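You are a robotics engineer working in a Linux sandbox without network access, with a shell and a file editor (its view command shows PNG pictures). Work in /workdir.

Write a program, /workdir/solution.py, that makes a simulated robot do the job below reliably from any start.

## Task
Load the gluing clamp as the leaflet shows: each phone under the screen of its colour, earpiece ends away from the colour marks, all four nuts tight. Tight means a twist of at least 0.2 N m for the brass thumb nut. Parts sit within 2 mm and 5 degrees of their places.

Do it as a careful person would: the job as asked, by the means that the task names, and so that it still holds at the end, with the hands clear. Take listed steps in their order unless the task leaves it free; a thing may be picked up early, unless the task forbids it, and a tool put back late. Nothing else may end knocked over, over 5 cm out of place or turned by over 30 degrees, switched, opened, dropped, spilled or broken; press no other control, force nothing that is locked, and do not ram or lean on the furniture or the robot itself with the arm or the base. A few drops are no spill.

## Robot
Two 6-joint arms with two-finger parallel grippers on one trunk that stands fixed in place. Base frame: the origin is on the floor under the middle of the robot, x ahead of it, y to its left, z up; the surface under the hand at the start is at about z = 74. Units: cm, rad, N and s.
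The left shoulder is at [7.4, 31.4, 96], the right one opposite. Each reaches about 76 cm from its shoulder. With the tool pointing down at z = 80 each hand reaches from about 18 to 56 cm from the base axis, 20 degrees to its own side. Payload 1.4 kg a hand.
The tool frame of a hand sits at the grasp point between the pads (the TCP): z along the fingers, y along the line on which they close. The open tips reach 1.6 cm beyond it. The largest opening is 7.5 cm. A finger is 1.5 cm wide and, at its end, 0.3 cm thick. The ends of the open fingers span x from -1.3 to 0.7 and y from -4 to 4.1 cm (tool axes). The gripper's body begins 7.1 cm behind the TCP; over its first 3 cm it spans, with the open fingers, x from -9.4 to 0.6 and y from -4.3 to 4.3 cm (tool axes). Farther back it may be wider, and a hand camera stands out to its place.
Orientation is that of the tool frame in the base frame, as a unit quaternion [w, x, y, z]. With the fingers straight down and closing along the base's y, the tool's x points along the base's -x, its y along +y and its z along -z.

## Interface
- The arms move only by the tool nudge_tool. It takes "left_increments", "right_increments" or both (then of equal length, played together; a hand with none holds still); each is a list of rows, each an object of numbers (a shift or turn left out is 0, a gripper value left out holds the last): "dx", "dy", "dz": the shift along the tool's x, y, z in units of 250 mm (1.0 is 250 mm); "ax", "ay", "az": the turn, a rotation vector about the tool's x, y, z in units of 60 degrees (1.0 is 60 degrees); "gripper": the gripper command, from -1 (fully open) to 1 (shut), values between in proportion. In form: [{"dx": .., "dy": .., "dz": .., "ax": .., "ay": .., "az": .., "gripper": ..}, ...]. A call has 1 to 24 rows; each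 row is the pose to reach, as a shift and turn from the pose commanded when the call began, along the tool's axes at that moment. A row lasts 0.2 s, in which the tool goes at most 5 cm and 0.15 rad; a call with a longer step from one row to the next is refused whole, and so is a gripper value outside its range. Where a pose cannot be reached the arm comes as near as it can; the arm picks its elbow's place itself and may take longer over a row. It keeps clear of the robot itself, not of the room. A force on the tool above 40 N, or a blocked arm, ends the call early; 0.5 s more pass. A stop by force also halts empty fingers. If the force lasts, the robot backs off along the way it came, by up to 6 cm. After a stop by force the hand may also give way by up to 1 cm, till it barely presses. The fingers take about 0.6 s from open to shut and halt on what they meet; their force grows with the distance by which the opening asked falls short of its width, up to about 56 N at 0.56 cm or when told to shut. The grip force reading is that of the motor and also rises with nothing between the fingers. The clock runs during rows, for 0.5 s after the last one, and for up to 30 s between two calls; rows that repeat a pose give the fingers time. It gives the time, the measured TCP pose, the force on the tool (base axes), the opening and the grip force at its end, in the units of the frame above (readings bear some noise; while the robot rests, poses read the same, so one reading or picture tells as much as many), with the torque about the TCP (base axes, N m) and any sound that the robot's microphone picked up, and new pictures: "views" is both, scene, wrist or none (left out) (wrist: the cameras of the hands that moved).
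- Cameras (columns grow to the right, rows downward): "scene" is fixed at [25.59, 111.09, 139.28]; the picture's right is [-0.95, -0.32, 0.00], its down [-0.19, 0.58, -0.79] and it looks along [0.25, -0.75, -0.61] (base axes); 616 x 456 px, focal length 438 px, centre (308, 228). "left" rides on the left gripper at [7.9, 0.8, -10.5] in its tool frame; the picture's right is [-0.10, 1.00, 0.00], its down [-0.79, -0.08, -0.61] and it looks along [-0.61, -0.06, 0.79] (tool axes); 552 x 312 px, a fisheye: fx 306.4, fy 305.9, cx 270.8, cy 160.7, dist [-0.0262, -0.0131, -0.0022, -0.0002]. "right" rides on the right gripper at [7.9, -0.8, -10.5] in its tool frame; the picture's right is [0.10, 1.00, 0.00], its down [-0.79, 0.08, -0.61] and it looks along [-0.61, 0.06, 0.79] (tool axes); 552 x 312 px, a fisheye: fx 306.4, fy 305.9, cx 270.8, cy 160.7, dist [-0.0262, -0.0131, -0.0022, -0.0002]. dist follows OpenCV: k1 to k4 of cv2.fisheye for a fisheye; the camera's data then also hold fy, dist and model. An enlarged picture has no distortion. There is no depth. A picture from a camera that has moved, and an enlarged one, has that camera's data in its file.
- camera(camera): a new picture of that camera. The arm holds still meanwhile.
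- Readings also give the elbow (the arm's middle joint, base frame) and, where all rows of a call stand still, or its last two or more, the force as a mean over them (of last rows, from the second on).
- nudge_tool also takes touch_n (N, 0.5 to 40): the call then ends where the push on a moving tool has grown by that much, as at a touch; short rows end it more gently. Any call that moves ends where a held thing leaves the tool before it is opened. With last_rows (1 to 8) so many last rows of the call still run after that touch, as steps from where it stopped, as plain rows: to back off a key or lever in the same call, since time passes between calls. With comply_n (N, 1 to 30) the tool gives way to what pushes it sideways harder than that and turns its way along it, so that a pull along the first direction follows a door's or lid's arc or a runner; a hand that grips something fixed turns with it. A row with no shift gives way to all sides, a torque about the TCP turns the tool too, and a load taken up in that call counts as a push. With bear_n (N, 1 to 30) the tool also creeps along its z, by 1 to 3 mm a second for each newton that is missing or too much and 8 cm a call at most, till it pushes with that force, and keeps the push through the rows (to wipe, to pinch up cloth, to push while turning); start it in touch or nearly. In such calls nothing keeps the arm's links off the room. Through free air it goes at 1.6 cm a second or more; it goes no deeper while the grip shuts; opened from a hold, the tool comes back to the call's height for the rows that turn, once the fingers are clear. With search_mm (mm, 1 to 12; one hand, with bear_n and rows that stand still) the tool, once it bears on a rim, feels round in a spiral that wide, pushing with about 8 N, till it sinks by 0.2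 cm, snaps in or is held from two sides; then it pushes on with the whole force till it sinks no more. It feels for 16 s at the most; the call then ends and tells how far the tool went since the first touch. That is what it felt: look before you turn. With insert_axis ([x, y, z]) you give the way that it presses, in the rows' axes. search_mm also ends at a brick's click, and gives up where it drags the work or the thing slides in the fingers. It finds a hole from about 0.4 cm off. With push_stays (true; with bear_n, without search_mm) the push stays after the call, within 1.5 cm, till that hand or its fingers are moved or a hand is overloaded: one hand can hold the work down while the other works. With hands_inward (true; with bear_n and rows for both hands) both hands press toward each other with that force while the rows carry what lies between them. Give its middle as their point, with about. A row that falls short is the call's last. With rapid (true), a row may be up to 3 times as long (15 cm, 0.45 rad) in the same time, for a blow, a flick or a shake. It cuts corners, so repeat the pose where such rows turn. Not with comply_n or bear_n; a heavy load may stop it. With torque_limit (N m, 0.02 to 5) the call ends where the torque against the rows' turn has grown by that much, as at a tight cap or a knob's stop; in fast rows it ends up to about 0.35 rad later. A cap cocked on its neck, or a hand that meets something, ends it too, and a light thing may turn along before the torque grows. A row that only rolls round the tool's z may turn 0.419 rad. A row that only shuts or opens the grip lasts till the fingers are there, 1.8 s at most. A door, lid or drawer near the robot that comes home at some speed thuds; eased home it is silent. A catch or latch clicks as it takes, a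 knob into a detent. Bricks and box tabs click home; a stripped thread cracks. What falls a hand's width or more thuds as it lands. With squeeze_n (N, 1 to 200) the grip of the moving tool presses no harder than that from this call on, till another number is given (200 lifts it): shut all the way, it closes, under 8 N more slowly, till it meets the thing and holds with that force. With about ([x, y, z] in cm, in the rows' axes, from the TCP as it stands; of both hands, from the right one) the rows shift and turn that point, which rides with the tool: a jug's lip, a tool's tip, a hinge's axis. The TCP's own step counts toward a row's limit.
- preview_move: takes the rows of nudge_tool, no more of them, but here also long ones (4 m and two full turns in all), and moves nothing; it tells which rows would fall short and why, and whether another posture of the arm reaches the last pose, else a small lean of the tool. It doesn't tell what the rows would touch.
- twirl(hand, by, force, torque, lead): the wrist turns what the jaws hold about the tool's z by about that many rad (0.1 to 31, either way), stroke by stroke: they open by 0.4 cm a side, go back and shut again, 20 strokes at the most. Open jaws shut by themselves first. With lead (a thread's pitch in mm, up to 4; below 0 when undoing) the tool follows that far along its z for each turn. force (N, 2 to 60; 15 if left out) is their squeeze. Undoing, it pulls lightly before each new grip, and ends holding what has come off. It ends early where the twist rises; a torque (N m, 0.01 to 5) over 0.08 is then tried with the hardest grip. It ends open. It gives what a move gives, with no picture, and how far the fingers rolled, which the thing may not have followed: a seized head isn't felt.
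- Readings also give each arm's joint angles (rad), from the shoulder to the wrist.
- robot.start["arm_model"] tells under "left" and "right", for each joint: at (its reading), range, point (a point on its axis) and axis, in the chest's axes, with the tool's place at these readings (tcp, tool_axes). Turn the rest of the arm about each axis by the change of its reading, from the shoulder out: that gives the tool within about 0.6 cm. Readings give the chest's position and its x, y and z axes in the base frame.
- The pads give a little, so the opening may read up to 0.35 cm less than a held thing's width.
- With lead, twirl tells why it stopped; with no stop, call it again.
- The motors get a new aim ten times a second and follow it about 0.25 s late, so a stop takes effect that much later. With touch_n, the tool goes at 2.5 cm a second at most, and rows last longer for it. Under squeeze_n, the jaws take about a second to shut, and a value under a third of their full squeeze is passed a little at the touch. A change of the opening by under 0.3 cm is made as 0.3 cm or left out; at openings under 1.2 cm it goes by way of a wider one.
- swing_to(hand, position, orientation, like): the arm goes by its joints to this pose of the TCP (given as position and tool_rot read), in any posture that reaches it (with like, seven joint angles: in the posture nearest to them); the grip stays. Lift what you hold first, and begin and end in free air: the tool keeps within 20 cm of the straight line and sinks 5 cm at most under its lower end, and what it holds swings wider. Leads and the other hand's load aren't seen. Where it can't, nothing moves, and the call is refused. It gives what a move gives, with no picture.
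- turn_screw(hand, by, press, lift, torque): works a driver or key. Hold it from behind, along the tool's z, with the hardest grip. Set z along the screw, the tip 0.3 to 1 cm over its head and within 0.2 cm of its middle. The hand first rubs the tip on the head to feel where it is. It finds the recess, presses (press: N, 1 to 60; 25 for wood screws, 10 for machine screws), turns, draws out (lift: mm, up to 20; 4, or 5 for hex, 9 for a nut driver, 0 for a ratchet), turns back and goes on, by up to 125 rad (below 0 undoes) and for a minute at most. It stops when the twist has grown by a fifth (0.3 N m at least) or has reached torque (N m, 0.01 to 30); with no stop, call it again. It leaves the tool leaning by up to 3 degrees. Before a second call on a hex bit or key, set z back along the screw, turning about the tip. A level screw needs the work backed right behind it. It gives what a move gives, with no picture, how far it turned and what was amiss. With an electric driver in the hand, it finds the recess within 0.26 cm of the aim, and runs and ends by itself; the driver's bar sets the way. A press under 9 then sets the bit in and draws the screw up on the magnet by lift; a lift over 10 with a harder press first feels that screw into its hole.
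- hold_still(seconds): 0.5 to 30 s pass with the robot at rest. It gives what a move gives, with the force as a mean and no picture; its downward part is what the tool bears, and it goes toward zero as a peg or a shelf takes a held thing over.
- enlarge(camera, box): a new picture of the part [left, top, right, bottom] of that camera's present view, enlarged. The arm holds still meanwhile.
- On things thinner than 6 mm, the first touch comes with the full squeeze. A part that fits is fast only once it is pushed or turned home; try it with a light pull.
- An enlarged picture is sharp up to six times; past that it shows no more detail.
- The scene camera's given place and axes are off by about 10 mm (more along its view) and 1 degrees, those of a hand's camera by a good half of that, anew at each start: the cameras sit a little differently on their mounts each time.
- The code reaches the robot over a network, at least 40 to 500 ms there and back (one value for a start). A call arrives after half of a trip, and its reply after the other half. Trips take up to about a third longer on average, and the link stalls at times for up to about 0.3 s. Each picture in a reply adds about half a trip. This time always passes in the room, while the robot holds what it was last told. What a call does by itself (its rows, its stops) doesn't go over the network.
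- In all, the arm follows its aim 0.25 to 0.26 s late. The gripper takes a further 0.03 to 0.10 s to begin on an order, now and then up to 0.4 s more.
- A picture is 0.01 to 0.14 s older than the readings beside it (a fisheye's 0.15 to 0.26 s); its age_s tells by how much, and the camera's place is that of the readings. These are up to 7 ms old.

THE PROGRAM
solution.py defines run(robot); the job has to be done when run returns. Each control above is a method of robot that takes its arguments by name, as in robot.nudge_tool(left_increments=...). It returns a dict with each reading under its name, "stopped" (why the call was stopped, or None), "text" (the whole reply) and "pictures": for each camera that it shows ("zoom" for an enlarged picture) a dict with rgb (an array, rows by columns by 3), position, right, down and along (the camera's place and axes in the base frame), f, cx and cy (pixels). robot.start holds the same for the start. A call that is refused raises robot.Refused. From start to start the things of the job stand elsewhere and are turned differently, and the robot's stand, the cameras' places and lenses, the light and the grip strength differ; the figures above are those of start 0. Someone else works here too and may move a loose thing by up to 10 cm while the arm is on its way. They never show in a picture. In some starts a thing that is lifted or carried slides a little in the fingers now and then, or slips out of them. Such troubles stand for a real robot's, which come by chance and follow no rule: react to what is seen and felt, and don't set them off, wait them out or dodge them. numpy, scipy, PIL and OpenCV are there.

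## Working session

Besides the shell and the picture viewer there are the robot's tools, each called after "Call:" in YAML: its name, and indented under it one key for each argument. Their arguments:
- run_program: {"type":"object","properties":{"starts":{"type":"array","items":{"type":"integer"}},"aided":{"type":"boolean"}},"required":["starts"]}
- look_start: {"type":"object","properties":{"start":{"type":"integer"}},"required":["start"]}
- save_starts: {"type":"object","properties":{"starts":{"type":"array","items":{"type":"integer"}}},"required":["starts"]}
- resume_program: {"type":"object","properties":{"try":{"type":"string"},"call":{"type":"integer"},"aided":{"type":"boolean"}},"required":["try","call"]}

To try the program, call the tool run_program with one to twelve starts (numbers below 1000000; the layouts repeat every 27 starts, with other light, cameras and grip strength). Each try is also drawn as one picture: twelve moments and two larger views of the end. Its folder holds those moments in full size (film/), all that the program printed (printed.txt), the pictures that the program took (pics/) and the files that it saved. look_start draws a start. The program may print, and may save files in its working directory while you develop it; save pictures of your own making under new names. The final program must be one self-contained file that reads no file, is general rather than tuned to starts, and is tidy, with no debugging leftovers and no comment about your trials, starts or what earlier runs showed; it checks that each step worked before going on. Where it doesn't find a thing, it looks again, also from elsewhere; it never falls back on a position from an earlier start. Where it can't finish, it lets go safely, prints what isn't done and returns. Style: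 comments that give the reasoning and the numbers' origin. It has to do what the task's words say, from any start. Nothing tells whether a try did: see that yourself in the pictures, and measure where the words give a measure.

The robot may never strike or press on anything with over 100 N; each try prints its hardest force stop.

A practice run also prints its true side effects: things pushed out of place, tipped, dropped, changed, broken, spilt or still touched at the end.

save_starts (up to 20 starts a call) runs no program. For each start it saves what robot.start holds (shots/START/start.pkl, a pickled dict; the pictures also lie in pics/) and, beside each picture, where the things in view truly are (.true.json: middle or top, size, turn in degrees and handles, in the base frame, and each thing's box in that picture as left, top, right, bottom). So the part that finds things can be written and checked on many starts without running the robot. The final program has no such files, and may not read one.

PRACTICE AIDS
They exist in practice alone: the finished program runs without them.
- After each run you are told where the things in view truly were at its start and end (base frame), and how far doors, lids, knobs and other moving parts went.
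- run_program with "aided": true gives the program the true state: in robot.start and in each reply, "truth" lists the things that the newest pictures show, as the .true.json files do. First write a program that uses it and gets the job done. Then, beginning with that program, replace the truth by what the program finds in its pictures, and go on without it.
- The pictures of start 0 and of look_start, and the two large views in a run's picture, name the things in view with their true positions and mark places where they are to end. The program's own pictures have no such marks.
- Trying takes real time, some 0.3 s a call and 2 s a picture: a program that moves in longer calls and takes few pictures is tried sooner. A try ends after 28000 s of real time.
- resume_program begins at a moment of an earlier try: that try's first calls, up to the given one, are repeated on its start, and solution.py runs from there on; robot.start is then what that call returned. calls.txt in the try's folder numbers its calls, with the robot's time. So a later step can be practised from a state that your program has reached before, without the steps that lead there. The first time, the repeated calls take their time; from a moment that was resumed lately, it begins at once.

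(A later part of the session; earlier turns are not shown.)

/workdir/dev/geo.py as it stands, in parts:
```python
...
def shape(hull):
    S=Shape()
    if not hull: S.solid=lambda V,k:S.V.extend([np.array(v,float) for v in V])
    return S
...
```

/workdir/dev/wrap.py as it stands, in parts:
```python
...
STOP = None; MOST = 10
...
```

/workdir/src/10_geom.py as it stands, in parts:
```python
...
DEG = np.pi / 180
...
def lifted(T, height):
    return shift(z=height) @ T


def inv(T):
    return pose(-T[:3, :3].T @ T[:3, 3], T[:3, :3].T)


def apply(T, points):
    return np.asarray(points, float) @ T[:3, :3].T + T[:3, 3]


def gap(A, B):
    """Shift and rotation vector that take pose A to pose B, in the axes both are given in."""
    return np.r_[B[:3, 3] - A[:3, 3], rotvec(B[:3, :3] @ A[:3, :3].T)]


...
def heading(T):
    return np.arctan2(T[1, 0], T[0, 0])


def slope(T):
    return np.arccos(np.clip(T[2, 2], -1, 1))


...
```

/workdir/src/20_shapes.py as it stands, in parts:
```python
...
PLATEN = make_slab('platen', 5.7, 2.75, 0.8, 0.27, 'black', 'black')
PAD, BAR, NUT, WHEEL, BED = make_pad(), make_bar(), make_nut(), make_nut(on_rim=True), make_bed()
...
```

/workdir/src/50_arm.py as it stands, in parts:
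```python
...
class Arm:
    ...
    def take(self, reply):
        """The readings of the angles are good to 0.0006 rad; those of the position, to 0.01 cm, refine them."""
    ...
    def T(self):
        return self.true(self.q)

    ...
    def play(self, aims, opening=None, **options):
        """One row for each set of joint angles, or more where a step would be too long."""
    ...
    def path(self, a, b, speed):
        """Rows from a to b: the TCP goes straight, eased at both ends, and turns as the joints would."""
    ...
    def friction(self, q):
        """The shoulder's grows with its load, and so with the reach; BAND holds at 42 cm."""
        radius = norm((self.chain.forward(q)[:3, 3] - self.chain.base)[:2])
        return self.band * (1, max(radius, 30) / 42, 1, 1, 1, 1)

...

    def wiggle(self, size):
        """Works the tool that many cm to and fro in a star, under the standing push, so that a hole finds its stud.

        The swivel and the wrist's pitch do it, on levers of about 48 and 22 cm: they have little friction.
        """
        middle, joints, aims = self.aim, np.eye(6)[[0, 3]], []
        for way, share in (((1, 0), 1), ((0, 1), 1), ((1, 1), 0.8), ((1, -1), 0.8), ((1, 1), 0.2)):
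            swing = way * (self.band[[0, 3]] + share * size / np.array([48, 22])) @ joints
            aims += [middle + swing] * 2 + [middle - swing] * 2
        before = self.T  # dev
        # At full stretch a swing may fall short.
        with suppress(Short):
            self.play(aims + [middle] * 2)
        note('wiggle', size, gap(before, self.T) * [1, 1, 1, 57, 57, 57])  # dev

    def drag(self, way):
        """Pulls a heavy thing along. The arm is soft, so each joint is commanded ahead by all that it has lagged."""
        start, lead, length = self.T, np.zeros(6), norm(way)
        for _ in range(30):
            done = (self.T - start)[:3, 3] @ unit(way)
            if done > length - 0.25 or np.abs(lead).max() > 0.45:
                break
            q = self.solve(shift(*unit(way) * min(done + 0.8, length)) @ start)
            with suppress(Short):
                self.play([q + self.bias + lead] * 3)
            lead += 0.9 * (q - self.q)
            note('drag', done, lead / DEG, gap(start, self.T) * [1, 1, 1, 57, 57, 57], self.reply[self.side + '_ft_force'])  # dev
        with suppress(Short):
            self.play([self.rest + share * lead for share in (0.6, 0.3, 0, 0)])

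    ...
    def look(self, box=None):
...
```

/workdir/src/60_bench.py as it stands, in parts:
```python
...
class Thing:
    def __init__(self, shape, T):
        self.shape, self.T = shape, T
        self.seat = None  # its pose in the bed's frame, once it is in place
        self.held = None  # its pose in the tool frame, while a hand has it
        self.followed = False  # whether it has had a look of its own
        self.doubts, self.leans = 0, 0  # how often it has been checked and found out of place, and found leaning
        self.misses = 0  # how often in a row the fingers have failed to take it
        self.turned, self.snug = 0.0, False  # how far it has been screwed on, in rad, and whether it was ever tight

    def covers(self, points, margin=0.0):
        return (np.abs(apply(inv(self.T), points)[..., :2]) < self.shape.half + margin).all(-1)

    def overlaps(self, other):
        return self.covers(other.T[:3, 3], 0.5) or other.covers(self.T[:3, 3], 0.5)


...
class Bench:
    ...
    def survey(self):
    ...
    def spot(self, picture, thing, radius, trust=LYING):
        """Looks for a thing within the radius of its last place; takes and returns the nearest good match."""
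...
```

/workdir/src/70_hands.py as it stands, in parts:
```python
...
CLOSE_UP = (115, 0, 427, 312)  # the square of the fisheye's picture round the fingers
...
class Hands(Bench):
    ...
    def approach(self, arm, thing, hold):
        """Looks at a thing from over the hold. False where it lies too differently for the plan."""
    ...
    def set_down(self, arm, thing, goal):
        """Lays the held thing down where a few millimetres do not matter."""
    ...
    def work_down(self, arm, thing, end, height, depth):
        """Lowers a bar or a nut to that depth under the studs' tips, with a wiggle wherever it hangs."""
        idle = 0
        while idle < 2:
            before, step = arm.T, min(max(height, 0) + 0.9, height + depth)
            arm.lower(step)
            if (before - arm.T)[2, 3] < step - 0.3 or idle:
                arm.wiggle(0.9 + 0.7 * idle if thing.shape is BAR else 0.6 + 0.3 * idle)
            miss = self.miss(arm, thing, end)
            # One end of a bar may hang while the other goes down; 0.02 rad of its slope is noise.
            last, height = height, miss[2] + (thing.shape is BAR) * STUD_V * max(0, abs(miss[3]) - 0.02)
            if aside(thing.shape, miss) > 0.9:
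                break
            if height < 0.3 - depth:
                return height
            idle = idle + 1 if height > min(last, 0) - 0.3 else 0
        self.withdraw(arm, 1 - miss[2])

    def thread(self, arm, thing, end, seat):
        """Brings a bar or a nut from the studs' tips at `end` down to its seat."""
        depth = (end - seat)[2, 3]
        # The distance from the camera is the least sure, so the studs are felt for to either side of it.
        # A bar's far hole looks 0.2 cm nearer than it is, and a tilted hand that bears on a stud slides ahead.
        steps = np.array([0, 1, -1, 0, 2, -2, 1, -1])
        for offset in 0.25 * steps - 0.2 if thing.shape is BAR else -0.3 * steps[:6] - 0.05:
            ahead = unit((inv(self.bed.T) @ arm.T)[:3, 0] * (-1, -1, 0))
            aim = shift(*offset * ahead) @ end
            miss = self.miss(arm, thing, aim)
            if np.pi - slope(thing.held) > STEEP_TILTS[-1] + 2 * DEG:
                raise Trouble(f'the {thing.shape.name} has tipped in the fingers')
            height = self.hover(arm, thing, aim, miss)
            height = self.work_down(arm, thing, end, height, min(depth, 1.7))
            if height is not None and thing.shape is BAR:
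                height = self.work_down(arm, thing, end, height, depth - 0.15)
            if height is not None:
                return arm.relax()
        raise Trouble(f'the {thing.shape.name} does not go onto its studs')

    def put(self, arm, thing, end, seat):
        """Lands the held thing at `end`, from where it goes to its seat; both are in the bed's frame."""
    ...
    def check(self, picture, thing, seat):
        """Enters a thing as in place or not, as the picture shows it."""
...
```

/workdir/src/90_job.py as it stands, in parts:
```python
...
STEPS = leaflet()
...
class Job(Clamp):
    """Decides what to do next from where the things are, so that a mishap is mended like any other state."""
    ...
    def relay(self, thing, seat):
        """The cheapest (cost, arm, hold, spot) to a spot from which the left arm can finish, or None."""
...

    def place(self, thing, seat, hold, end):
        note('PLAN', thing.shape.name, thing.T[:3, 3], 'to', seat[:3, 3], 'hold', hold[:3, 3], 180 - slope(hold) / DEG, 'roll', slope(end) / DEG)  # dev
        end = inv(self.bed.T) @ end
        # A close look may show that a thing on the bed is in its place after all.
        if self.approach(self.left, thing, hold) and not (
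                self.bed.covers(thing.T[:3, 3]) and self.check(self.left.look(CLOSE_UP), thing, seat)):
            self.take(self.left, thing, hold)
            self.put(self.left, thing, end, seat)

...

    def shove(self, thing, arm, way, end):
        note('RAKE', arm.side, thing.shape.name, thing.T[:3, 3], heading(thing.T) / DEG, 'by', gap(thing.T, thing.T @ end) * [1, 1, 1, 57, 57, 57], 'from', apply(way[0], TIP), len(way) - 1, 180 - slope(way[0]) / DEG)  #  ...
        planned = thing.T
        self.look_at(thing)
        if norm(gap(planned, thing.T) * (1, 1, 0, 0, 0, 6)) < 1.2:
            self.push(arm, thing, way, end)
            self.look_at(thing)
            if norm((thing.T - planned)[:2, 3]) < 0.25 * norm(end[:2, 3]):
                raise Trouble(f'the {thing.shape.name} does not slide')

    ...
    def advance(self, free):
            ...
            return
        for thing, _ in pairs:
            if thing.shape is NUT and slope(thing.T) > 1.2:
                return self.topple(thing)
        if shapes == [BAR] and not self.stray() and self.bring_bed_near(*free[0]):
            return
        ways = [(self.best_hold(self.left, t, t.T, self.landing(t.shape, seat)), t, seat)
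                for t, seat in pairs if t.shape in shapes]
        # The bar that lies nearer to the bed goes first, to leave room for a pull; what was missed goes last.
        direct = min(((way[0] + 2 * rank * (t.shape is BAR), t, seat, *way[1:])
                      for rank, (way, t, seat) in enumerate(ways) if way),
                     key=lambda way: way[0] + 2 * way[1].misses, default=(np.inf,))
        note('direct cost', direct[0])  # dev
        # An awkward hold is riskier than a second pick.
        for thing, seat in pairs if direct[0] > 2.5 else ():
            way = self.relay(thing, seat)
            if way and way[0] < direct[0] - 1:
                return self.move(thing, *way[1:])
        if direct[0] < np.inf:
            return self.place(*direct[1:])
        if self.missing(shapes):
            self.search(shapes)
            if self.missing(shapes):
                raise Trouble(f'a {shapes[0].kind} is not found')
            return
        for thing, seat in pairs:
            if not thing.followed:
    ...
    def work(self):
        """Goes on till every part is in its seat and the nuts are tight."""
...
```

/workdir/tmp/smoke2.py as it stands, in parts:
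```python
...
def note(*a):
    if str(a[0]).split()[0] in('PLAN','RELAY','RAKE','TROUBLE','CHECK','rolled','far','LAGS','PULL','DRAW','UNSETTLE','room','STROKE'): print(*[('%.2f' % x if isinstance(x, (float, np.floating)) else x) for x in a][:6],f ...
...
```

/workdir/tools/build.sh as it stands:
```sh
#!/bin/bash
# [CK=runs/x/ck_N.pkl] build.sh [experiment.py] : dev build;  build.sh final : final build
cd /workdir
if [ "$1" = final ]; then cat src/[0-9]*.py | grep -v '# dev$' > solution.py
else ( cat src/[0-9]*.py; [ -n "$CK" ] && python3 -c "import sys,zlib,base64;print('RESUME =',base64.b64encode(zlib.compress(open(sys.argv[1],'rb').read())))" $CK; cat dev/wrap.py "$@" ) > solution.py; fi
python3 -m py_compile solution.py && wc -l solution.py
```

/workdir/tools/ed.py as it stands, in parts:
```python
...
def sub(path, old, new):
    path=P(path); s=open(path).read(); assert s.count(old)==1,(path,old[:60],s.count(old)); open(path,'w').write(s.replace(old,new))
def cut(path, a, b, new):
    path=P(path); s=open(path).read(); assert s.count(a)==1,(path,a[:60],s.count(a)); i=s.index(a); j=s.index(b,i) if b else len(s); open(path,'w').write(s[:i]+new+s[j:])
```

```bash
cd /workdir && cat > tmp/e36.py <<'EOF'
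import sys; sys.path.insert(0,'tools')
from ed import *
cut(50, "    def wiggle(self, size):", "    def drag(self, way):", '''    def wiggle(self, size, enough=None):
        """Works the tool that many cm to and fro in a star, under the standing push, so that a hole finds its stud.

        The swivel and the wrist's pitch do it, on levers of about 48 and 22 cm: they have little friction.
        With `enough`, it ends after the ray in which the tool has sunk that far.
        """
        middle, joints, rays, before = self.aim, np.eye(6)[[0, 3]], [], self.T
        for way, share in (((1, 0), 1), ((0, 1), 1), ((1, 1), 0.8), ((1, -1), 0.8), ((1, 1), 0.2)):
            swing = way * (self.band[[0, 3]] + share * size / np.array([48, 22])) @ joints
            rays.append([middle + swing] * 2 + [middle - swing] * 2)
        # At full stretch a swing may fall short.
        with suppress(Short):
            for aims in [sum(rays, [])] if enough is None else rays:
                self.play(aims + [middle] * 2)
                note('wiggle', size, enough, gap(before, self.T) * [1, 1, 1, 57, 57, 57])  # dev
                if enough is not None and (before - self.T)[2, 3] > enough:
                    break

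''')
sub(70, '''            if (before - arm.T)[2, 3] < step - 0.3 or idle:
                arm.wiggle(0.9 + 0.7 * idle if thing.shape is BAR else 0.6 + 0.3 * idle)
''', '''            sunk = (before - arm.T)[2, 3]
            if sunk < step - 0.3 or idle:
                if thing.shape is BAR:
                    arm.wiggle(0.9 + 0.7 * idle, height + depth - sunk - 0.3)
                else:
                    arm.wiggle(0.6 + 0.3 * idle)
''')
sub(70, '''            height = self.work_down(arm, thing, end, height, min(depth, 1.7))
            if height is not None and thing.shape is BAR:
                height = self.work_down(arm, thing, end, height, depth - 0.15)
''', '''            height = self.work_down(arm, thing, end, height, min(depth, 1.4))
            # A bar slides the last centimetre by itself. Pressed onto the platens it may drag them, so that comes last.
            if height is not None and thing.shape is BAR and thing.doubts > 2:
                height = self.work_down(arm, thing, end, height, depth - 0.15)
''')
sub(60, '''        self.misses = 0  # how often in a row the fingers have failed to take it
''', '''        self.misses = 0  # how often in a row the fingers have failed to take it
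        self.moves = 0  # how often it has been laid down for a new hold
''')
cut(90, "    def place(self, thing, seat, hold, end):", "    def shove(self, thing, arm, way, end):", '''    def doubt_pads(self, thing):
        """Tells whether taking this thing up may shove a pad, which then has to be laid bare and checked again.

        A pad is only 0.15 cm narrower to each side than its platen, so a platen that lies 0.3 aside will do it.
        """
        placed, ends = [t for t in self.things if t.seat is not None], apply(thing.T, [(-4, 0, 0), (4, 0, 0)])
        pads = [pad for pad in placed if pad.shape is PAD and thing.shape is PLATEN and pad.covers(thing.T[:3, 3], 1.8)
                and np.abs(apply(inv(pad.T), ends)[:, 1]).max() > 0.3
                and not any(t.shape is PLATEN and t.overlaps(pad) for t in placed)]
        for pad in pads:
            note('DOUBT PAD', apply(inv(pad.T), ends)[:, 1])  # dev
            pad.seat = None
        return bool(pads)

    def place(self, thing, seat, hold, end):
        note('PLAN', thing.shape.name, thing.T[:3, 3], 'to', seat[:3, 3], 'hold', hold[:3, 3], 180 - slope(hold) / DEG, 'roll', slope(end) / DEG)  # dev
        end = inv(self.bed.T) @ end
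        if not self.approach(self.left, thing, hold):
            return
        # A close look may show that a thing on the bed is in its place after all.
        if self.bed.covers(thing.T[:3, 3]) and (self.check(self.left.look(CLOSE_UP), thing, seat)
                                                or self.doubt_pads(thing)):
            return
        self.take(self.left, thing, hold)
        self.put(self.left, thing, end, seat)

    def move(self, thing, arm, hold, spot):
        note('RELAY', arm.side, thing.shape.name, thing.T[:3, 3], 'to', spot[:3, 3], heading(spot) / DEG, 'hold', hold[:3, 3], 180 - slope(hold) / DEG)  # dev
        if self.approach(arm, thing, hold):
            self.doubt_pads(thing)
            self.take(arm, thing, hold)
            self.set_down(arm, thing, spot)
            thing.moves += 1

''')
cut(90, "        # The bar that lies nearer to the bed goes first,", "        if direct[0] < np.inf:", '''        # The bar that lies nearer to the bed goes first, to leave room for a pull; what was missed goes last.
        waits = {t: 6 * rank * (t.shape is BAR) for rank, (t, _) in enumerate(pairs)}
        direct = min(((way[0] + waits[t], t, seat, *way[1:]) for way, t, seat in ways if way),
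                     key=lambda way: way[0] + 2 * way[1].misses, default=(np.inf,))
        note('direct cost', direct[0])  # dev
        # An awkward hold is riskier than a second pick, but hardly than a third.
        for thing, seat in pairs if direct[0] > 2.5 else ():
            way = self.relay(thing, seat)
            if way and way[0] + waits[thing] + thing.moves < direct[0] - 1:
                return self.move(thing, *way[1:])
''')
EOF
python3 tmp/e36.py && awk 'length>120 && !/# dev/' src/*.py; diff -r src src_bak_032 | head -150; grep -n "^def apply" -A4 src/10_geom.py; sed -n '/^def make_bed/,/^def /p' src/20_shapes.py; cat tmp/pics.py | head -60
```

```text
diff -r src/50_arm.py src_bak_032/50_arm.py
286c286
<     def wiggle(self, size, enough=None):
---
>     def wiggle(self, size):
290d289
<         With `enough`, it ends after the ray in which the tool has sunk that far.
292c291
<         middle, joints, rays, before = self.aim, np.eye(6)[[0, 3]], [], self.T
---
>         middle, joints, aims = self.aim, np.eye(6)[[0, 3]], []
295c294,295
<             rays.append([middle + swing] * 2 + [middle - swing] * 2)
---
>             aims += [middle + swing] * 2 + [middle - swing] * 2
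>         before = self.T  # dev
298,302c298,299
<             for aims in [sum(rays, [])] if enough is None else rays:
<                 self.play(aims + [middle] * 2)
<                 note('wiggle', size, enough, gap(before, self.T) * [1, 1, 1, 57, 57, 57])  # dev
<                 if enough is not None and (before - self.T)[2, 3] > enough:
<                     break
---
>             self.play(aims + [middle] * 2)
>         note('wiggle', size, gap(before, self.T) * [1, 1, 1, 57, 57, 57])  # dev
diff -r src/60_bench.py src_bak_032/60_bench.py
20d19
<         self.moves = 0  # how often it has been laid down for a new hold
diff -r src/70_hands.py src_bak_032/70_hands.py
371,376c371,372
<             sunk = (before - arm.T)[2, 3]
<             if sunk < step - 0.3 or idle:
<                 if thing.shape is BAR:
<                     arm.wiggle(0.9 + 0.7 * idle, height + depth - sunk - 0.3)
<                 else:
<                     arm.wiggle(0.6 + 0.3 * idle)
---
>             if (before - arm.T)[2, 3] < step - 0.3 or idle:
>                 arm.wiggle(0.9 + 0.7 * idle if thing.shape is BAR else 0.6 + 0.3 * idle)
400,402c396,397
<             height = self.work_down(arm, thing, end, height, min(depth, 1.4))
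<             # A bar slides the last centimetre by itself. Pressed onto the platens it may drag them, so that comes last.
<             if height is not None and thing.shape is BAR and thing.doubts > 2:
---
>             height = self.work_down(arm, thing, end, height, min(depth, 1.7))
>             if height is not None and thing.shape is BAR:
diff -r src/90_job.py src_bak_032/90_job.py
130,143d129
<     def doubt_pads(self, thing):
<         """Tells whether taking this thing up may shove a pad, which then has to be laid bare and checked again.
< 
<         A pad is only 0.15 cm narrower to each side than its platen, so a platen that lies 0.3 aside will do it.
<         """
<         placed, ends = [t for t in self.things if t.seat is not None], apply(thing.T, [(-4, 0, 0), (4, 0, 0)])
<         pads = [pad for pad in placed if pad.shape is PAD and thing.shape is PLATEN and pad.covers(thing.T[:3, 3], 1.8)
<                 and np.abs(apply(inv(pad.T), ends)[:, 1]).max() > 0.3
<                 and not any(t.shape is PLATEN and t.overlaps(pad) for t in placed)]
<         for pad in pads:
<             note('DOUBT PAD', apply(inv(pad.T), ends)[:, 1])  # dev
<             pad.seat = None
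<         return bool(pads)
< 
147,148d132
<         if not self.approach(self.left, thing, hold):
<             return
150,154c134,137
<         if self.bed.covers(thing.T[:3, 3]) and (self.check(self.left.look(CLOSE_UP), thing, seat)
<                                                 or self.doubt_pads(thing)):
<             return
<         self.take(self.left, thing, hold)
<         self.put(self.left, thing, end, seat)
---
>         if self.approach(self.left, thing, hold) and not (
>                 self.bed.covers(thing.T[:3, 3]) and self.check(self.left.look(CLOSE_UP), thing, seat)):
>             self.take(self.left, thing, hold)
>             self.put(self.left, thing, end, seat)
159d141
<             self.doubt_pads(thing)
162d143
<             thing.moves += 1
224,225c205,206
<         waits = {t: 6 * rank * (t.shape is BAR) for rank, (t, _) in enumerate(pairs)}
<         direct = min(((way[0] + waits[t], t, seat, *way[1:]) for way, t, seat in ways if way),
---
>         direct = min(((way[0] + 2 * rank * (t.shape is BAR), t, seat, *way[1:])
>                       for rank, (way, t, seat) in enumerate(ways) if way),
228c209
<         # An awkward hold is riskier than a second pick, but hardly than a third.
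---
>         # An awkward hold is riskier than a second pick.
231c212
<             if way and way[0] + waits[thing] + thing.moves < direct[0] - 1:
---
>             if way and way[0] < direct[0] - 1:
57:def apply(T, points):
58-    return np.asarray(points, float) @ T[:3, :3].T + T[:3, 3]
59-
60-
61-def gap(A, B):
def make_bed():
    """u points away from the colour marks."""
    shape = Shape('bed', (8.25, 14.5), 1.4)
    shape.rectangle(-8.25, 8.25, -14.5, 14.5, 'steel', 0.6, 0.8, 0)
    stop = [(0, 0), (0.5, 0), (0.5, 0.4), (0.15, 0.4), (0, 0.25)]
    stops, around = [], []
    for colour, v in NEST_V.items():
        a, b = np.array(PHONE_HALF[colour]) + 0.04
        for su, sv in CORNERS:
            shape.solid([(su * (a + d), v + sv * (b + s), z) for d, z in stop for s in (-1.3, 0.5)], 'dark')
            shape.solid([(su * (a + s), v + sv * (b + d), z) for d, z in stop for s in (-1.3, 0)], 'dark')
            stops += [(su * (a + 0.25), v + sv * (b - s)) for s in (-0.25, 0.2, 0.6, 1.0)]
            stops += [(su * (a - s), v + sv * (b + 0.25)) for s in (0.2, 0.6, 1.0)]
            around += [(su * (a + 0.3), v + sv * (b - 2.0)), (su * (a - 2.1), v + sv * (b + 0.7))]
        shape.rectangle(-8.1, -7.5, v - 1.4, v + 1.4, RIM_TINT[colour], trim=0.05, w=0)
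        if colour != 'white':
            shape.patch(colour, 0.3, grid(-8.0, -7.6, v - 1.2, v + 1.2, 0.3))
            shape.patch(colour, -0.3, grid(7.6, 8.0, v - 1.2, v + 1.2, 0.3))
    for su, sv in CORNERS:
        centre = (su * STUD_U, sv * STUD_V)
        shape.solid(prism(circle(0.4, 24, centre), 0, STUD_TOP - 0.24)
                    + [(*p, STUD_TOP) for p in circle(0.23, 24, centre)], 'any')
        shape.skin = np.vstack([shape.skin] + [(*p, w) for p in circle(0.4, 8, centre) for w in (1, 2, 3, 4, STUD_TOP)])
    shape.skin = np.vstack([shape.skin, np.c_[stops, np.full(len(stops), 0.4)]])
    shape.patch('dim', 1.0, stops)
    shape.patch('dim', -1.0, around)
    shape.patch('mat', -0.4, frame(7.0, 12.8, 1.0, 0.5))
    shape.patch('mat', 0.4, grid(-10.5, -9.0, -14, 14, 0.5))
    return shape


def make_fingers(opening):
exec(open('tmp/ck.py').read())
from functools import lru_cache
@lru_cache(20)
def logs(run):
    L=pickle.load(open(f'runs/{run}/log.pkl','rb')); seen=pickle.load(open(f'runs/{run}/seen.pkl','rb'))
    cks=sorted(int(f.split('_')[-1][:-4]) for f in glob.glob(f'runs/{run}/ck_*.pkl'))
    return L,seen,cks
@lru_cache(50)
def job(run,n): return load(f'runs/{run}/ck_{n}.pkl')
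def state(run,n):
    cks=logs(run)[2]; return job(run,max([c for c in cks if c<=n] or cks[:1]))
def pic(run,n):
    L=logs(run)[0]; H=state(run,n)
    k,p=next(iter(L[n][3].items())); P=Picture(dict(p,rgb=cv2.imdecode(p['png'],1))); side=L[n][1]['camera']; arm=getattr(H,side)
    k=max(i for i in range(n) if side+'_joint angles' in L[i][2]); q0,o0=arm.q,arm.opening; arm.take(L[k][2])
    P.arm,P.q,P.opening,P.n=arm,arm.q,arm.opening,n; arm.q,arm.opening=q0,o0
    return arm.locate(P)
```

```bash
cd /workdir; for d in runs/032_*; do echo $d $(stat -c %y $d/printed.txt | cut -c12-19) $(ls -t $d/pics | tail -1 | xargs -I{} stat -c %y $d/pics/{} | cut -c12-19) $(wc -l < $d/calls.txt) $(ls $d/pics | wc -l); done; for d in runs/031_*; do echo $d $(grep -h "END real" $d/notes.txt) $(grep -h "CKPT.* 4$" $d/notes.txt | head -1) $(grep -h "rolled" $d/notes.txt | cut -d']' -f2 | tr '\n' ' '); done
```

```text
runs/032_start200 04:06:26 00:00:00 1489 730
runs/032_start201 04:28:00 00:00:00 3318 1900
runs/032_start202 04:12:34 00:00:00 1640 792
runs/032_start203 04:15:40 00:00:00 1635 818
runs/032_start204 04:03:47 00:00:00 1530 730
runs/032_start205 04:09:36 00:00:00 1670 800
runs/032_start206 04:05:19 00:00:00 1558 750
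runs/032_start207 04:19:41 00:00:00 1941 928
runs/032_start208 04:21:22 00:00:00 1673 816
runs/032_start209 03:54:37 00:00:00 1330 620
runs/032_start210 04:01:43 00:00:00 1498 718
runs/032_start211 04:20:41 00:00:00 1836 902
runs/031_start120 [1846 3170] END real 6005 cpu 230 [648 1098] CKPT 648 4 rolled 3.00 rolled 7.00
runs/031_start26 [2120 3673] END real 6576 cpu 327 [898 1492] CKPT 898 4 rolled 5.00 rolled 9.00
runs/031_start41 [713 1337] END real 2434 cpu 185
runs/031_start43 [1500 2704] END real 5335 cpu 195 [587 1009] CKPT 587 4 rolled 0.00 rolled 0.00
runs/031_start45 [1566 3188] END real 5911 cpu 230 [558 1127] CKPT 558 4 rolled 0.00 rolled 7.00
runs/031_start46 [1652 2807] END real 5369 cpu 202 [590 932] CKPT 590 4 rolled 0.00 rolled 0.00
runs/031_start48 [1737 3281] END real 6263 cpu 241 [532 939] CKPT 532 4 rolled 0.00 rolled 0.00
runs/031_start49 [1662 3082] END real 5790 cpu 229 [660 1218] CKPT 660 4 rolled 0.00 rolled 5.00
runs/031_start50 [1823 3743] END real 6692 cpu 263 [702 1417] CKPT 702 4 rolled 1.00 rolled 3.00
runs/031_start52 [1938 3458] END real 6398 cpu 248 [753 1260] CKPT 753 4 rolled 0.00 rolled 9.00
runs/031_start59 [1494 3198] END real 5941 cpu 175 [494 1034] CKPT 494 4 rolled 0.00 rolled 0.00
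runs/031_start63 [1533 2865] END real 5643 cpu 193 [521 920] CKPT 521 4 rolled 0.00 rolled 2.00
```

```bash
cd /workdir && tools/build.sh && timeout 200 python3 tmp/smoke2.py 031_start45 60 2>&1 | tail -30; cat tmp/ck.py
```

```text
2571 solution.py
PLAN white phone [42.93 60.33 75.09] to [0.00 8.40 0.62] hold
CHECK white phone [0.00 0.00 0.00 0.00 0.00 0.00]
Traceback (most recent call last):
  File "/workdir/tmp/smoke2.py", line 29, in <module>
    try: H.work(); print('done',time.time()-T0)
         ~~~~~~^^
  File "/workdir/src/90_job.py", line 322, in work
    self.advance(free)
    ~~~~~~~~~~~~^^^^^^
  File "/workdir/src/90_job.py", line 231, in advance
    if way and way[0] + waits[thing] + thing.moves < direct[0] - 1:
                                       ^^^^^^^^^^^
AttributeError: 'Thing' object has no attribute 'moves'. Did you mean: 'covers'?
exec(open('dev/common.py').read())
exec(open('dev/wrap.py').read())
def note(*a): print(*[('%.2f' % x if isinstance(x, (float, np.floating)) else x) for x in a])
def shown(*a): pass
def load(path):
    H=Job.__new__(Job); n,H.__dict__=Unpk(open(path,'rb')).load()
    H.stands=[s if isinstance(s,Thing) else Thing(STAND,lifted(s,-.3)) for s in H.stands]
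    for t in H.things: [t.__dict__.setdefault(k,0) for k in ('doubts','misses','snug','leans')]
    if H.bed and 'anchor' not in H.__dict__: H.anchor=flat(*H.bed.T[:2,3],H.level+BED.top,heading(H.bed.T))
    return H
MOST=3
```

```bash
cd /workdir && sed -i "s/('doubts','misses','snug','leans')/('doubts','misses','snug','leans','moves')/" tmp/ck.py; for n in $(ls runs | cut -c1-3 | sort -u | tail -22); do echo -n "$n n=$(ls -d runs/${n}_* | wc -l): "; for d in $(ls -d runs/${n}_* | head -4); do echo -n "$(grep -h 'END real' $d/notes.txt 2>/dev/null | awk '{print $1, $5}') | "; done; echo; done; timeout 200 python3 tmp/smoke2.py 031_start45 60 2>&1 | tail -30
```

```text
011 n=4:  |  |  |  | 
012 n=4: [42 65 | [42 69 | [42 62 | [42 61 | 
013 n=1: [234 402 | 
014 n=3: [46 204 | [55 217 | [130 356 | 
015 n=3: [2009 4147 | [235 512 | [2621 4980 | 
016 n=2: [157 157 | [157 165 | 
017 n=1: [5 7 | 
018 n=6: [719 1317 | [803 1519 | [245 699 | [605 1510 | 
019 n=4: [1329 2649 | [578 1088 | [2177 3683 | [445 885 | 
020 n=3: [37 65 | [37 68 | [37 62 | 
021 n=4: [495 1135 | [506 1118 | [386 806 | [619 1236 | 
022 n=8: [905 2166 | [806 1919 | [1498 3590 | [964 2294 | 
023 n=1: [422 108 | 
024 n=1: [54 203 | 
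025 n=1: [89 252 | 
026 n=1: [456 1481 | 
027 n=12: [1410 5212 | [1795 6097 | [459 1776 | [469 1600 | 
028 n=12: [1480 4687 | [1533 4870 | [1696 5780 | [1454 3843 | 
029 n=12: [1466 4128 | [1766 5042 | [809 2268 | [1818 5514 | 
030 n=12: [936 2353 | [1613 4319 | [1498 4333 | [1425 4639 | 
031 n=12: [1846 6005 | [2120 6576 | [713 2434 | [1500 5335 | 
032 n=12:  |  |  |  | 
DRAW [  3.60 -13.30] 33.00 0.05 6:0.00 13:0.00
STROKE [-3.60 13.30  5.70] -11.88 8.00 [ 71.62 -71.62]
DRAW [-3.60 13.30] 37.12 0.05 6:0.00 13:0.00
STROKE [ -3.60 -13.30   5.70] -11.89 8.00 [ 71.62 -71.62]
DRAW [ -3.60 -13.30] 37.12 0.05 6:0.00 13:0.00
STROKE [ 3.60 13.30  5.70] -8.78 29.00 [ 50.13 -50.13]
DRAW [ 3.60 13.30] 34.62 0.05 6:0.00 13:0.00
STROKE [  3.60 -13.30   5.70] -9.01 29.00 [ 50.13 -50.13]
DRAW [  3.60 -13.30] 34.62 0.05 6:0.00 13:0.00
STROKE [-3.60 13.30  5.70] -11.88 8.00 [ 71.62 -71.62]
DRAW [-3.60 13.30] 37.23 0.05 6:0.55 [ 0.39 -0.38 -1.14]
STROKE [ -3.60 -13.30   5.70] -11.89 8.00 [ 71.62 -71.62]
DRAW [ -3.60 -13.30] 37.23 0.05 6:0.55 [ 0.15 -0.53 -1.12]
STROKE [ 3.60 13.30  5.70] -8.78 29.00 [ 50.13 -50.13]
DRAW [ 3.60 13.30] 36.25 0.05 6:0.00 13:0.00
STROKE [  3.60 -13.30   5.70] -9.01 29.00 [ 50.13 -50.13]
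DRAW [  3.60 -13.30] 36.25 0.05 6:0.00 13:0.00
STROKE [ 3.60 13.30  5.70] -8.78 29.00 [ 50.13 -50.13]
DRAW [ 3.60 13.30] 36.36 0.05 6:0.55 [0.25 0.23 1.42]
STROKE [  3.60 -13.30   5.70] -9.01 29.00 [ 50.13 -50.13]
DRAW [  3.60 -13.30] 36.36 0.05 6:0.55 [0.32 0.09 1.40]
STROKE [-3.60 13.30  5.70] -11.88 8.00 [ 71.62 -71.62]
DRAW [-3.60 13.30] 37.34 0.05 6:0.55 [ 0.39 -0.38 -1.14]
STROKE [ -3.60 -13.30   5.70] -11.89 8.00 [ 71.62 -71.62]
DRAW [ -3.60 -13.30] 37.34 0.05 6:0.55 [ 0.15 -0.53 -1.12]
STROKE [ 3.60 13.30  5.70] -8.78 29.00 [ 50.13 -50.13]
DRAW [ 3.60 13.30] 36.47 0.05 6:0.55 [0.25 0.23 1.42]
STROKE [  3.60 -13.30   5.70] -9.01 29.00 [ 50.13 -50.13]
DRAW [  3.60 -13.30] 36.47 0.05 6:0.55 [0.32 0.09 1.40]
done 21.55651068687439
```

```bash
cd /workdir && cat > dev/x9.py <<'EOF'
def experiment(robot):
    global STOP
    STEPS[:] = [STEPS[4]]; STOP = 1
    def check(self, picture, thing, seat):
        low = lifted(seat, 1.0 - seat[2, 3])
        thing.seat = low; thing.T = self.bed.T @ low
        return True
    Job.check = check
    H = Job(robot); H.survey(); H.work()
EOF
tools/build.sh dev/x9.py
```

```text
2580 solution.py
```

Call:
run_program:
  starts: [211,203,52]
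  aided: true

```text
start 211: the program ran to its end; ended at 371 s after 157 calls; force stops 0; side effects: none; picture: runs/033_start211/film.png
truly, at the start (base frame, cm): gluing clamp bed middle [56.7, 20.0, 77.6], turned -90.0 degrees; open white phone middle [42.1, 50.0, 74.8], turned -90.0 degrees; white replacement screen middle [42.1, -1.0, 75.4], turned -90.0 degrees; orange foam pad middle [62.0, 63.4, 74.8], turned 90.0 degrees; black platen middle [58.3, -1.0, 74.8], turned -90.0 degrees; open gold phone middle [42.1, 41.0, 74.8], turned -90.0 degrees; gold replacement screen middle [42.1, -19.0, 75.4], turned -90.0 degrees; orange foam pad middle [58.3, 50.0, 74.8], turned -90.0 degrees; black platen middle [58.3, -10.0, 74.8], turned -90.0 degrees; open blue phone middle [40.1, 65.3, 74.8], turned 157.0 degrees; blue replacement screen middle [42.1, -10.0, 75.4], turned -90.0 degrees; orange foam pad middle [58.3, 41.0, 74.8], turned -90.0 degrees; black platen middle [55.1, -22.8, 74.8], turned 80.0 degrees; red clamp bar middle [44.5, 20.0, 74.9], turned -90.0 degrees; red clamp bar middle [39.9, 20.0, 74.9], turned -90.0 degrees; brass thumb nut middle [35.6, 33.4, 75.1], turned -67.0 degrees
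truly, at the end (base frame, cm): gluing clamp bed middle [54.7, 20.3, 77.6], turned -83.0 degrees; open white phone middle [42.1, 50.0, 74.8], turned -90.0 degrees; white replacement screen middle [42.1, -1.0, 75.4], turned -90.0 degrees; orange foam pad middle [62.0, 63.4, 74.8], turned 90.0 degrees; black platen middle [58.3, -1.0, 74.8], turned -90.0 degrees; open gold phone middle [42.1, 41.0, 74.8], turned -90.0 degrees; gold replacement screen middle [42.1, -19.0, 75.4], turned -90.0 degrees; orange foam pad middle [58.3, 50.0, 74.8], turned -90.0 degrees; black platen middle [58.3, -10.0, 74.8], turned -90.0 degrees; open blue phone middle [40.1, 65.3, 74.8], turned 157.0 degrees; blue replacement screen middle [42.1, -10.0, 75.4], turned -90.0 degrees; orange foam pad middle [58.3, 41.0, 74.8], turned -90.0 degrees; black platen middle [55.1, -22.8, 74.8], turned 80.0 degrees; red clamp bar middle [51.1, 19.8, 76.5], turned -83.0 degrees; red clamp bar middle [58.3, 20.8, 79.7], turned -82.0 degrees; brass thumb nut middle [35.6, 33.4, 75.1], turned -67.0 degrees

start 203: the program ran to its end; ended at 445 s after 207 calls; force stops 0; side effects: none; picture: runs/033_start203/film.png
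truly, at the start (base frame, cm): gluing clamp bed middle [56.7, 15.0, 77.6], turned -90.0 degrees; open white phone middle [42.1, 45.0, 74.8], turned -90.0 degrees; white replacement screen middle [42.1, -6.0, 75.4], turned -90.0 degrees; orange foam pad middle [56.5, 57.9, 74.8], turned 16.0 degrees; black platen middle [58.3, -6.0, 74.8], turned -90.0 degrees; open gold phone middle [42.1, 36.0, 74.8], turned -90.0 degrees; gold replacement screen middle [42.1, -24.0, 75.4], turned -90.0 degrees; orange foam pad middle [61.8, 44.8, 74.8], turned -116.0 degrees; black platen middle [57.8, -17.8, 74.8], turned -156.0 degrees; open blue phone middle [45.0, 56.7, 74.8], turned -8.0 degrees; blue replacement screen middle [42.1, -15.0, 75.4], turned -90.0 degrees; orange foam pad middle [58.3, 36.0, 74.8], turned -90.0 degrees; black platen middle [56.8, -32.6, 74.7], turned -53.0 degrees; red clamp bar middle [44.5, 15.0, 74.9], turned -90.0 degrees; red clamp bar middle [39.9, 15.0, 74.9], turned -90.0 degrees; brass thumb nut middle [34.3, 28.2, 75.1], turned 1.0 degrees
truly, at the end (base frame, cm): gluing clamp bed middle [55.8, 15.5, 77.6], turned -94.0 degrees; open white phone middle [42.1, 45.0, 74.8], turned -90.0 degrees; white replacement screen middle [42.1, -6.0, 75.4], turned -90.0 degrees; orange foam pad middle [56.5, 57.9, 74.8], turned 16.0 degrees; black platen middle [58.3, -6.0, 74.8], turned -90.0 degrees; open gold phone middle [42.1, 36.0, 74.8], turned -90.0 degrees; gold replacement screen middle [42.1, -24.0, 75.4], turned -90.0 degrees; orange foam pad middle [61.8, 44.8, 74.8], turned -116.0 degrees; black platen middle [57.8, -17.8, 74.8], turned -156.0 degrees; open blue phone middle [45.0, 56.7, 74.8], turned -8.0 degrees; blue replacement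 screen middle [42.1, -15.0, 75.4], turned -90.0 degrees; orange foam pad middle [58.3, 36.0, 74.8], turned -90.0 degrees; black platen middle [56.8, -32.6, 74.7], turned -53.0 degrees; red clamp bar middle [52.2, 15.7, 76.6], turned -94.0 degrees; red clamp bar middle [59.4, 15.3, 76.5], turned -94.0 degrees; brass thumb nut middle [34.3, 28.2, 75.1], turned 1.0 degrees

start 52: the program ran to its end; ended at 569 s after 266 calls; force stops 0; side effects: none; picture: runs/033_start52/film.png
truly, at the start (base frame, cm): gluing clamp bed middle [56.7, 10.0, 77.6], turned -90.0 degrees; open white phone middle [42.1, 40.0, 74.8], turned -90.0 degrees; white replacement screen middle [42.1, -11.0, 75.4], turned -90.0 degrees; orange foam pad middle [54.5, 54.2, 74.8], turned 0.0 degrees; black platen middle [58.3, -11.0, 74.8], turned -90.0 degrees; open gold phone middle [42.1, 31.0, 74.8], turned -90.0 degrees; gold replacement screen middle [42.1, -29.0, 75.4], turned -90.0 degrees; orange foam pad middle [58.3, 40.0, 74.8], turned -90.0 degrees; black platen middle [60.9, -22.4, 74.8], turned -91.0 degrees; open blue phone middle [44.2, 53.6, 74.8], turned -38.0 degrees; blue replacement screen middle [42.1, -20.0, 75.4], turned -90.0 degrees; orange foam pad middle [58.3, 31.0, 74.8], turned -90.0 degrees; black platen middle [52.3, -34.0, 74.8], turned 156.0 degrees; red clamp bar middle [44.5, 10.0, 74.9], turned -90.0 degrees; red clamp bar middle [39.9, 10.0, 74.9], turned -90.0 degrees; brass thumb nut middle [32.3, 40.7, 74.9], turned -102.0 degrees
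truly, at the end (base frame, cm): gluing clamp bed middle [56.7, 10.0, 77.6], turned -90.0 degrees; white replacement screen middle [42.1, -11.0, 75.4], turned -90.0 degrees; orange foam pad middle [54.5, 54.2, 74.8], turned 0.0 degrees; black platen middle [58.3, -11.0, 74.8], turned -90.0 degrees; gold replacement screen middle [42.1, -29.0, 75.4], turned -90.0 degrees; orange foam pad middle [58.3, 40.0, 74.8], turned -90.0 degrees; black platen middle [60.9, -22.4, 74.8], turned -91.0 degrees; open blue phone middle [44.2, 53.6, 74.8], turned -38.0 degrees; blue replacement screen middle [42.1, -20.0, 75.4], turned -90.0 degrees; orange foam pad middle [58.3, 31.0, 74.8], turned -90.0 degrees; black platen middle [52.3, -34.0, 74.8], turned 156.0 degrees; red clamp bar middle [53.1, 9.9, 76.5], turned -90.0 degrees; red clamp bar middle [60.3, 10.0, 76.5], turned -90.0 degrees; brass thumb nut middle [34.4, -5.1, 75.1], turned -78.0 degrees; brass thumb nut middle [32.3, -27.0, 74.9], turned 52.0 degrees; brass thumb nut middle [35.2, -0.5, 75.1], turned -90.0 degrees
Trying again: the fingers did not get down beside the bar
Trying again: the fingers did not get down beside the bar
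```

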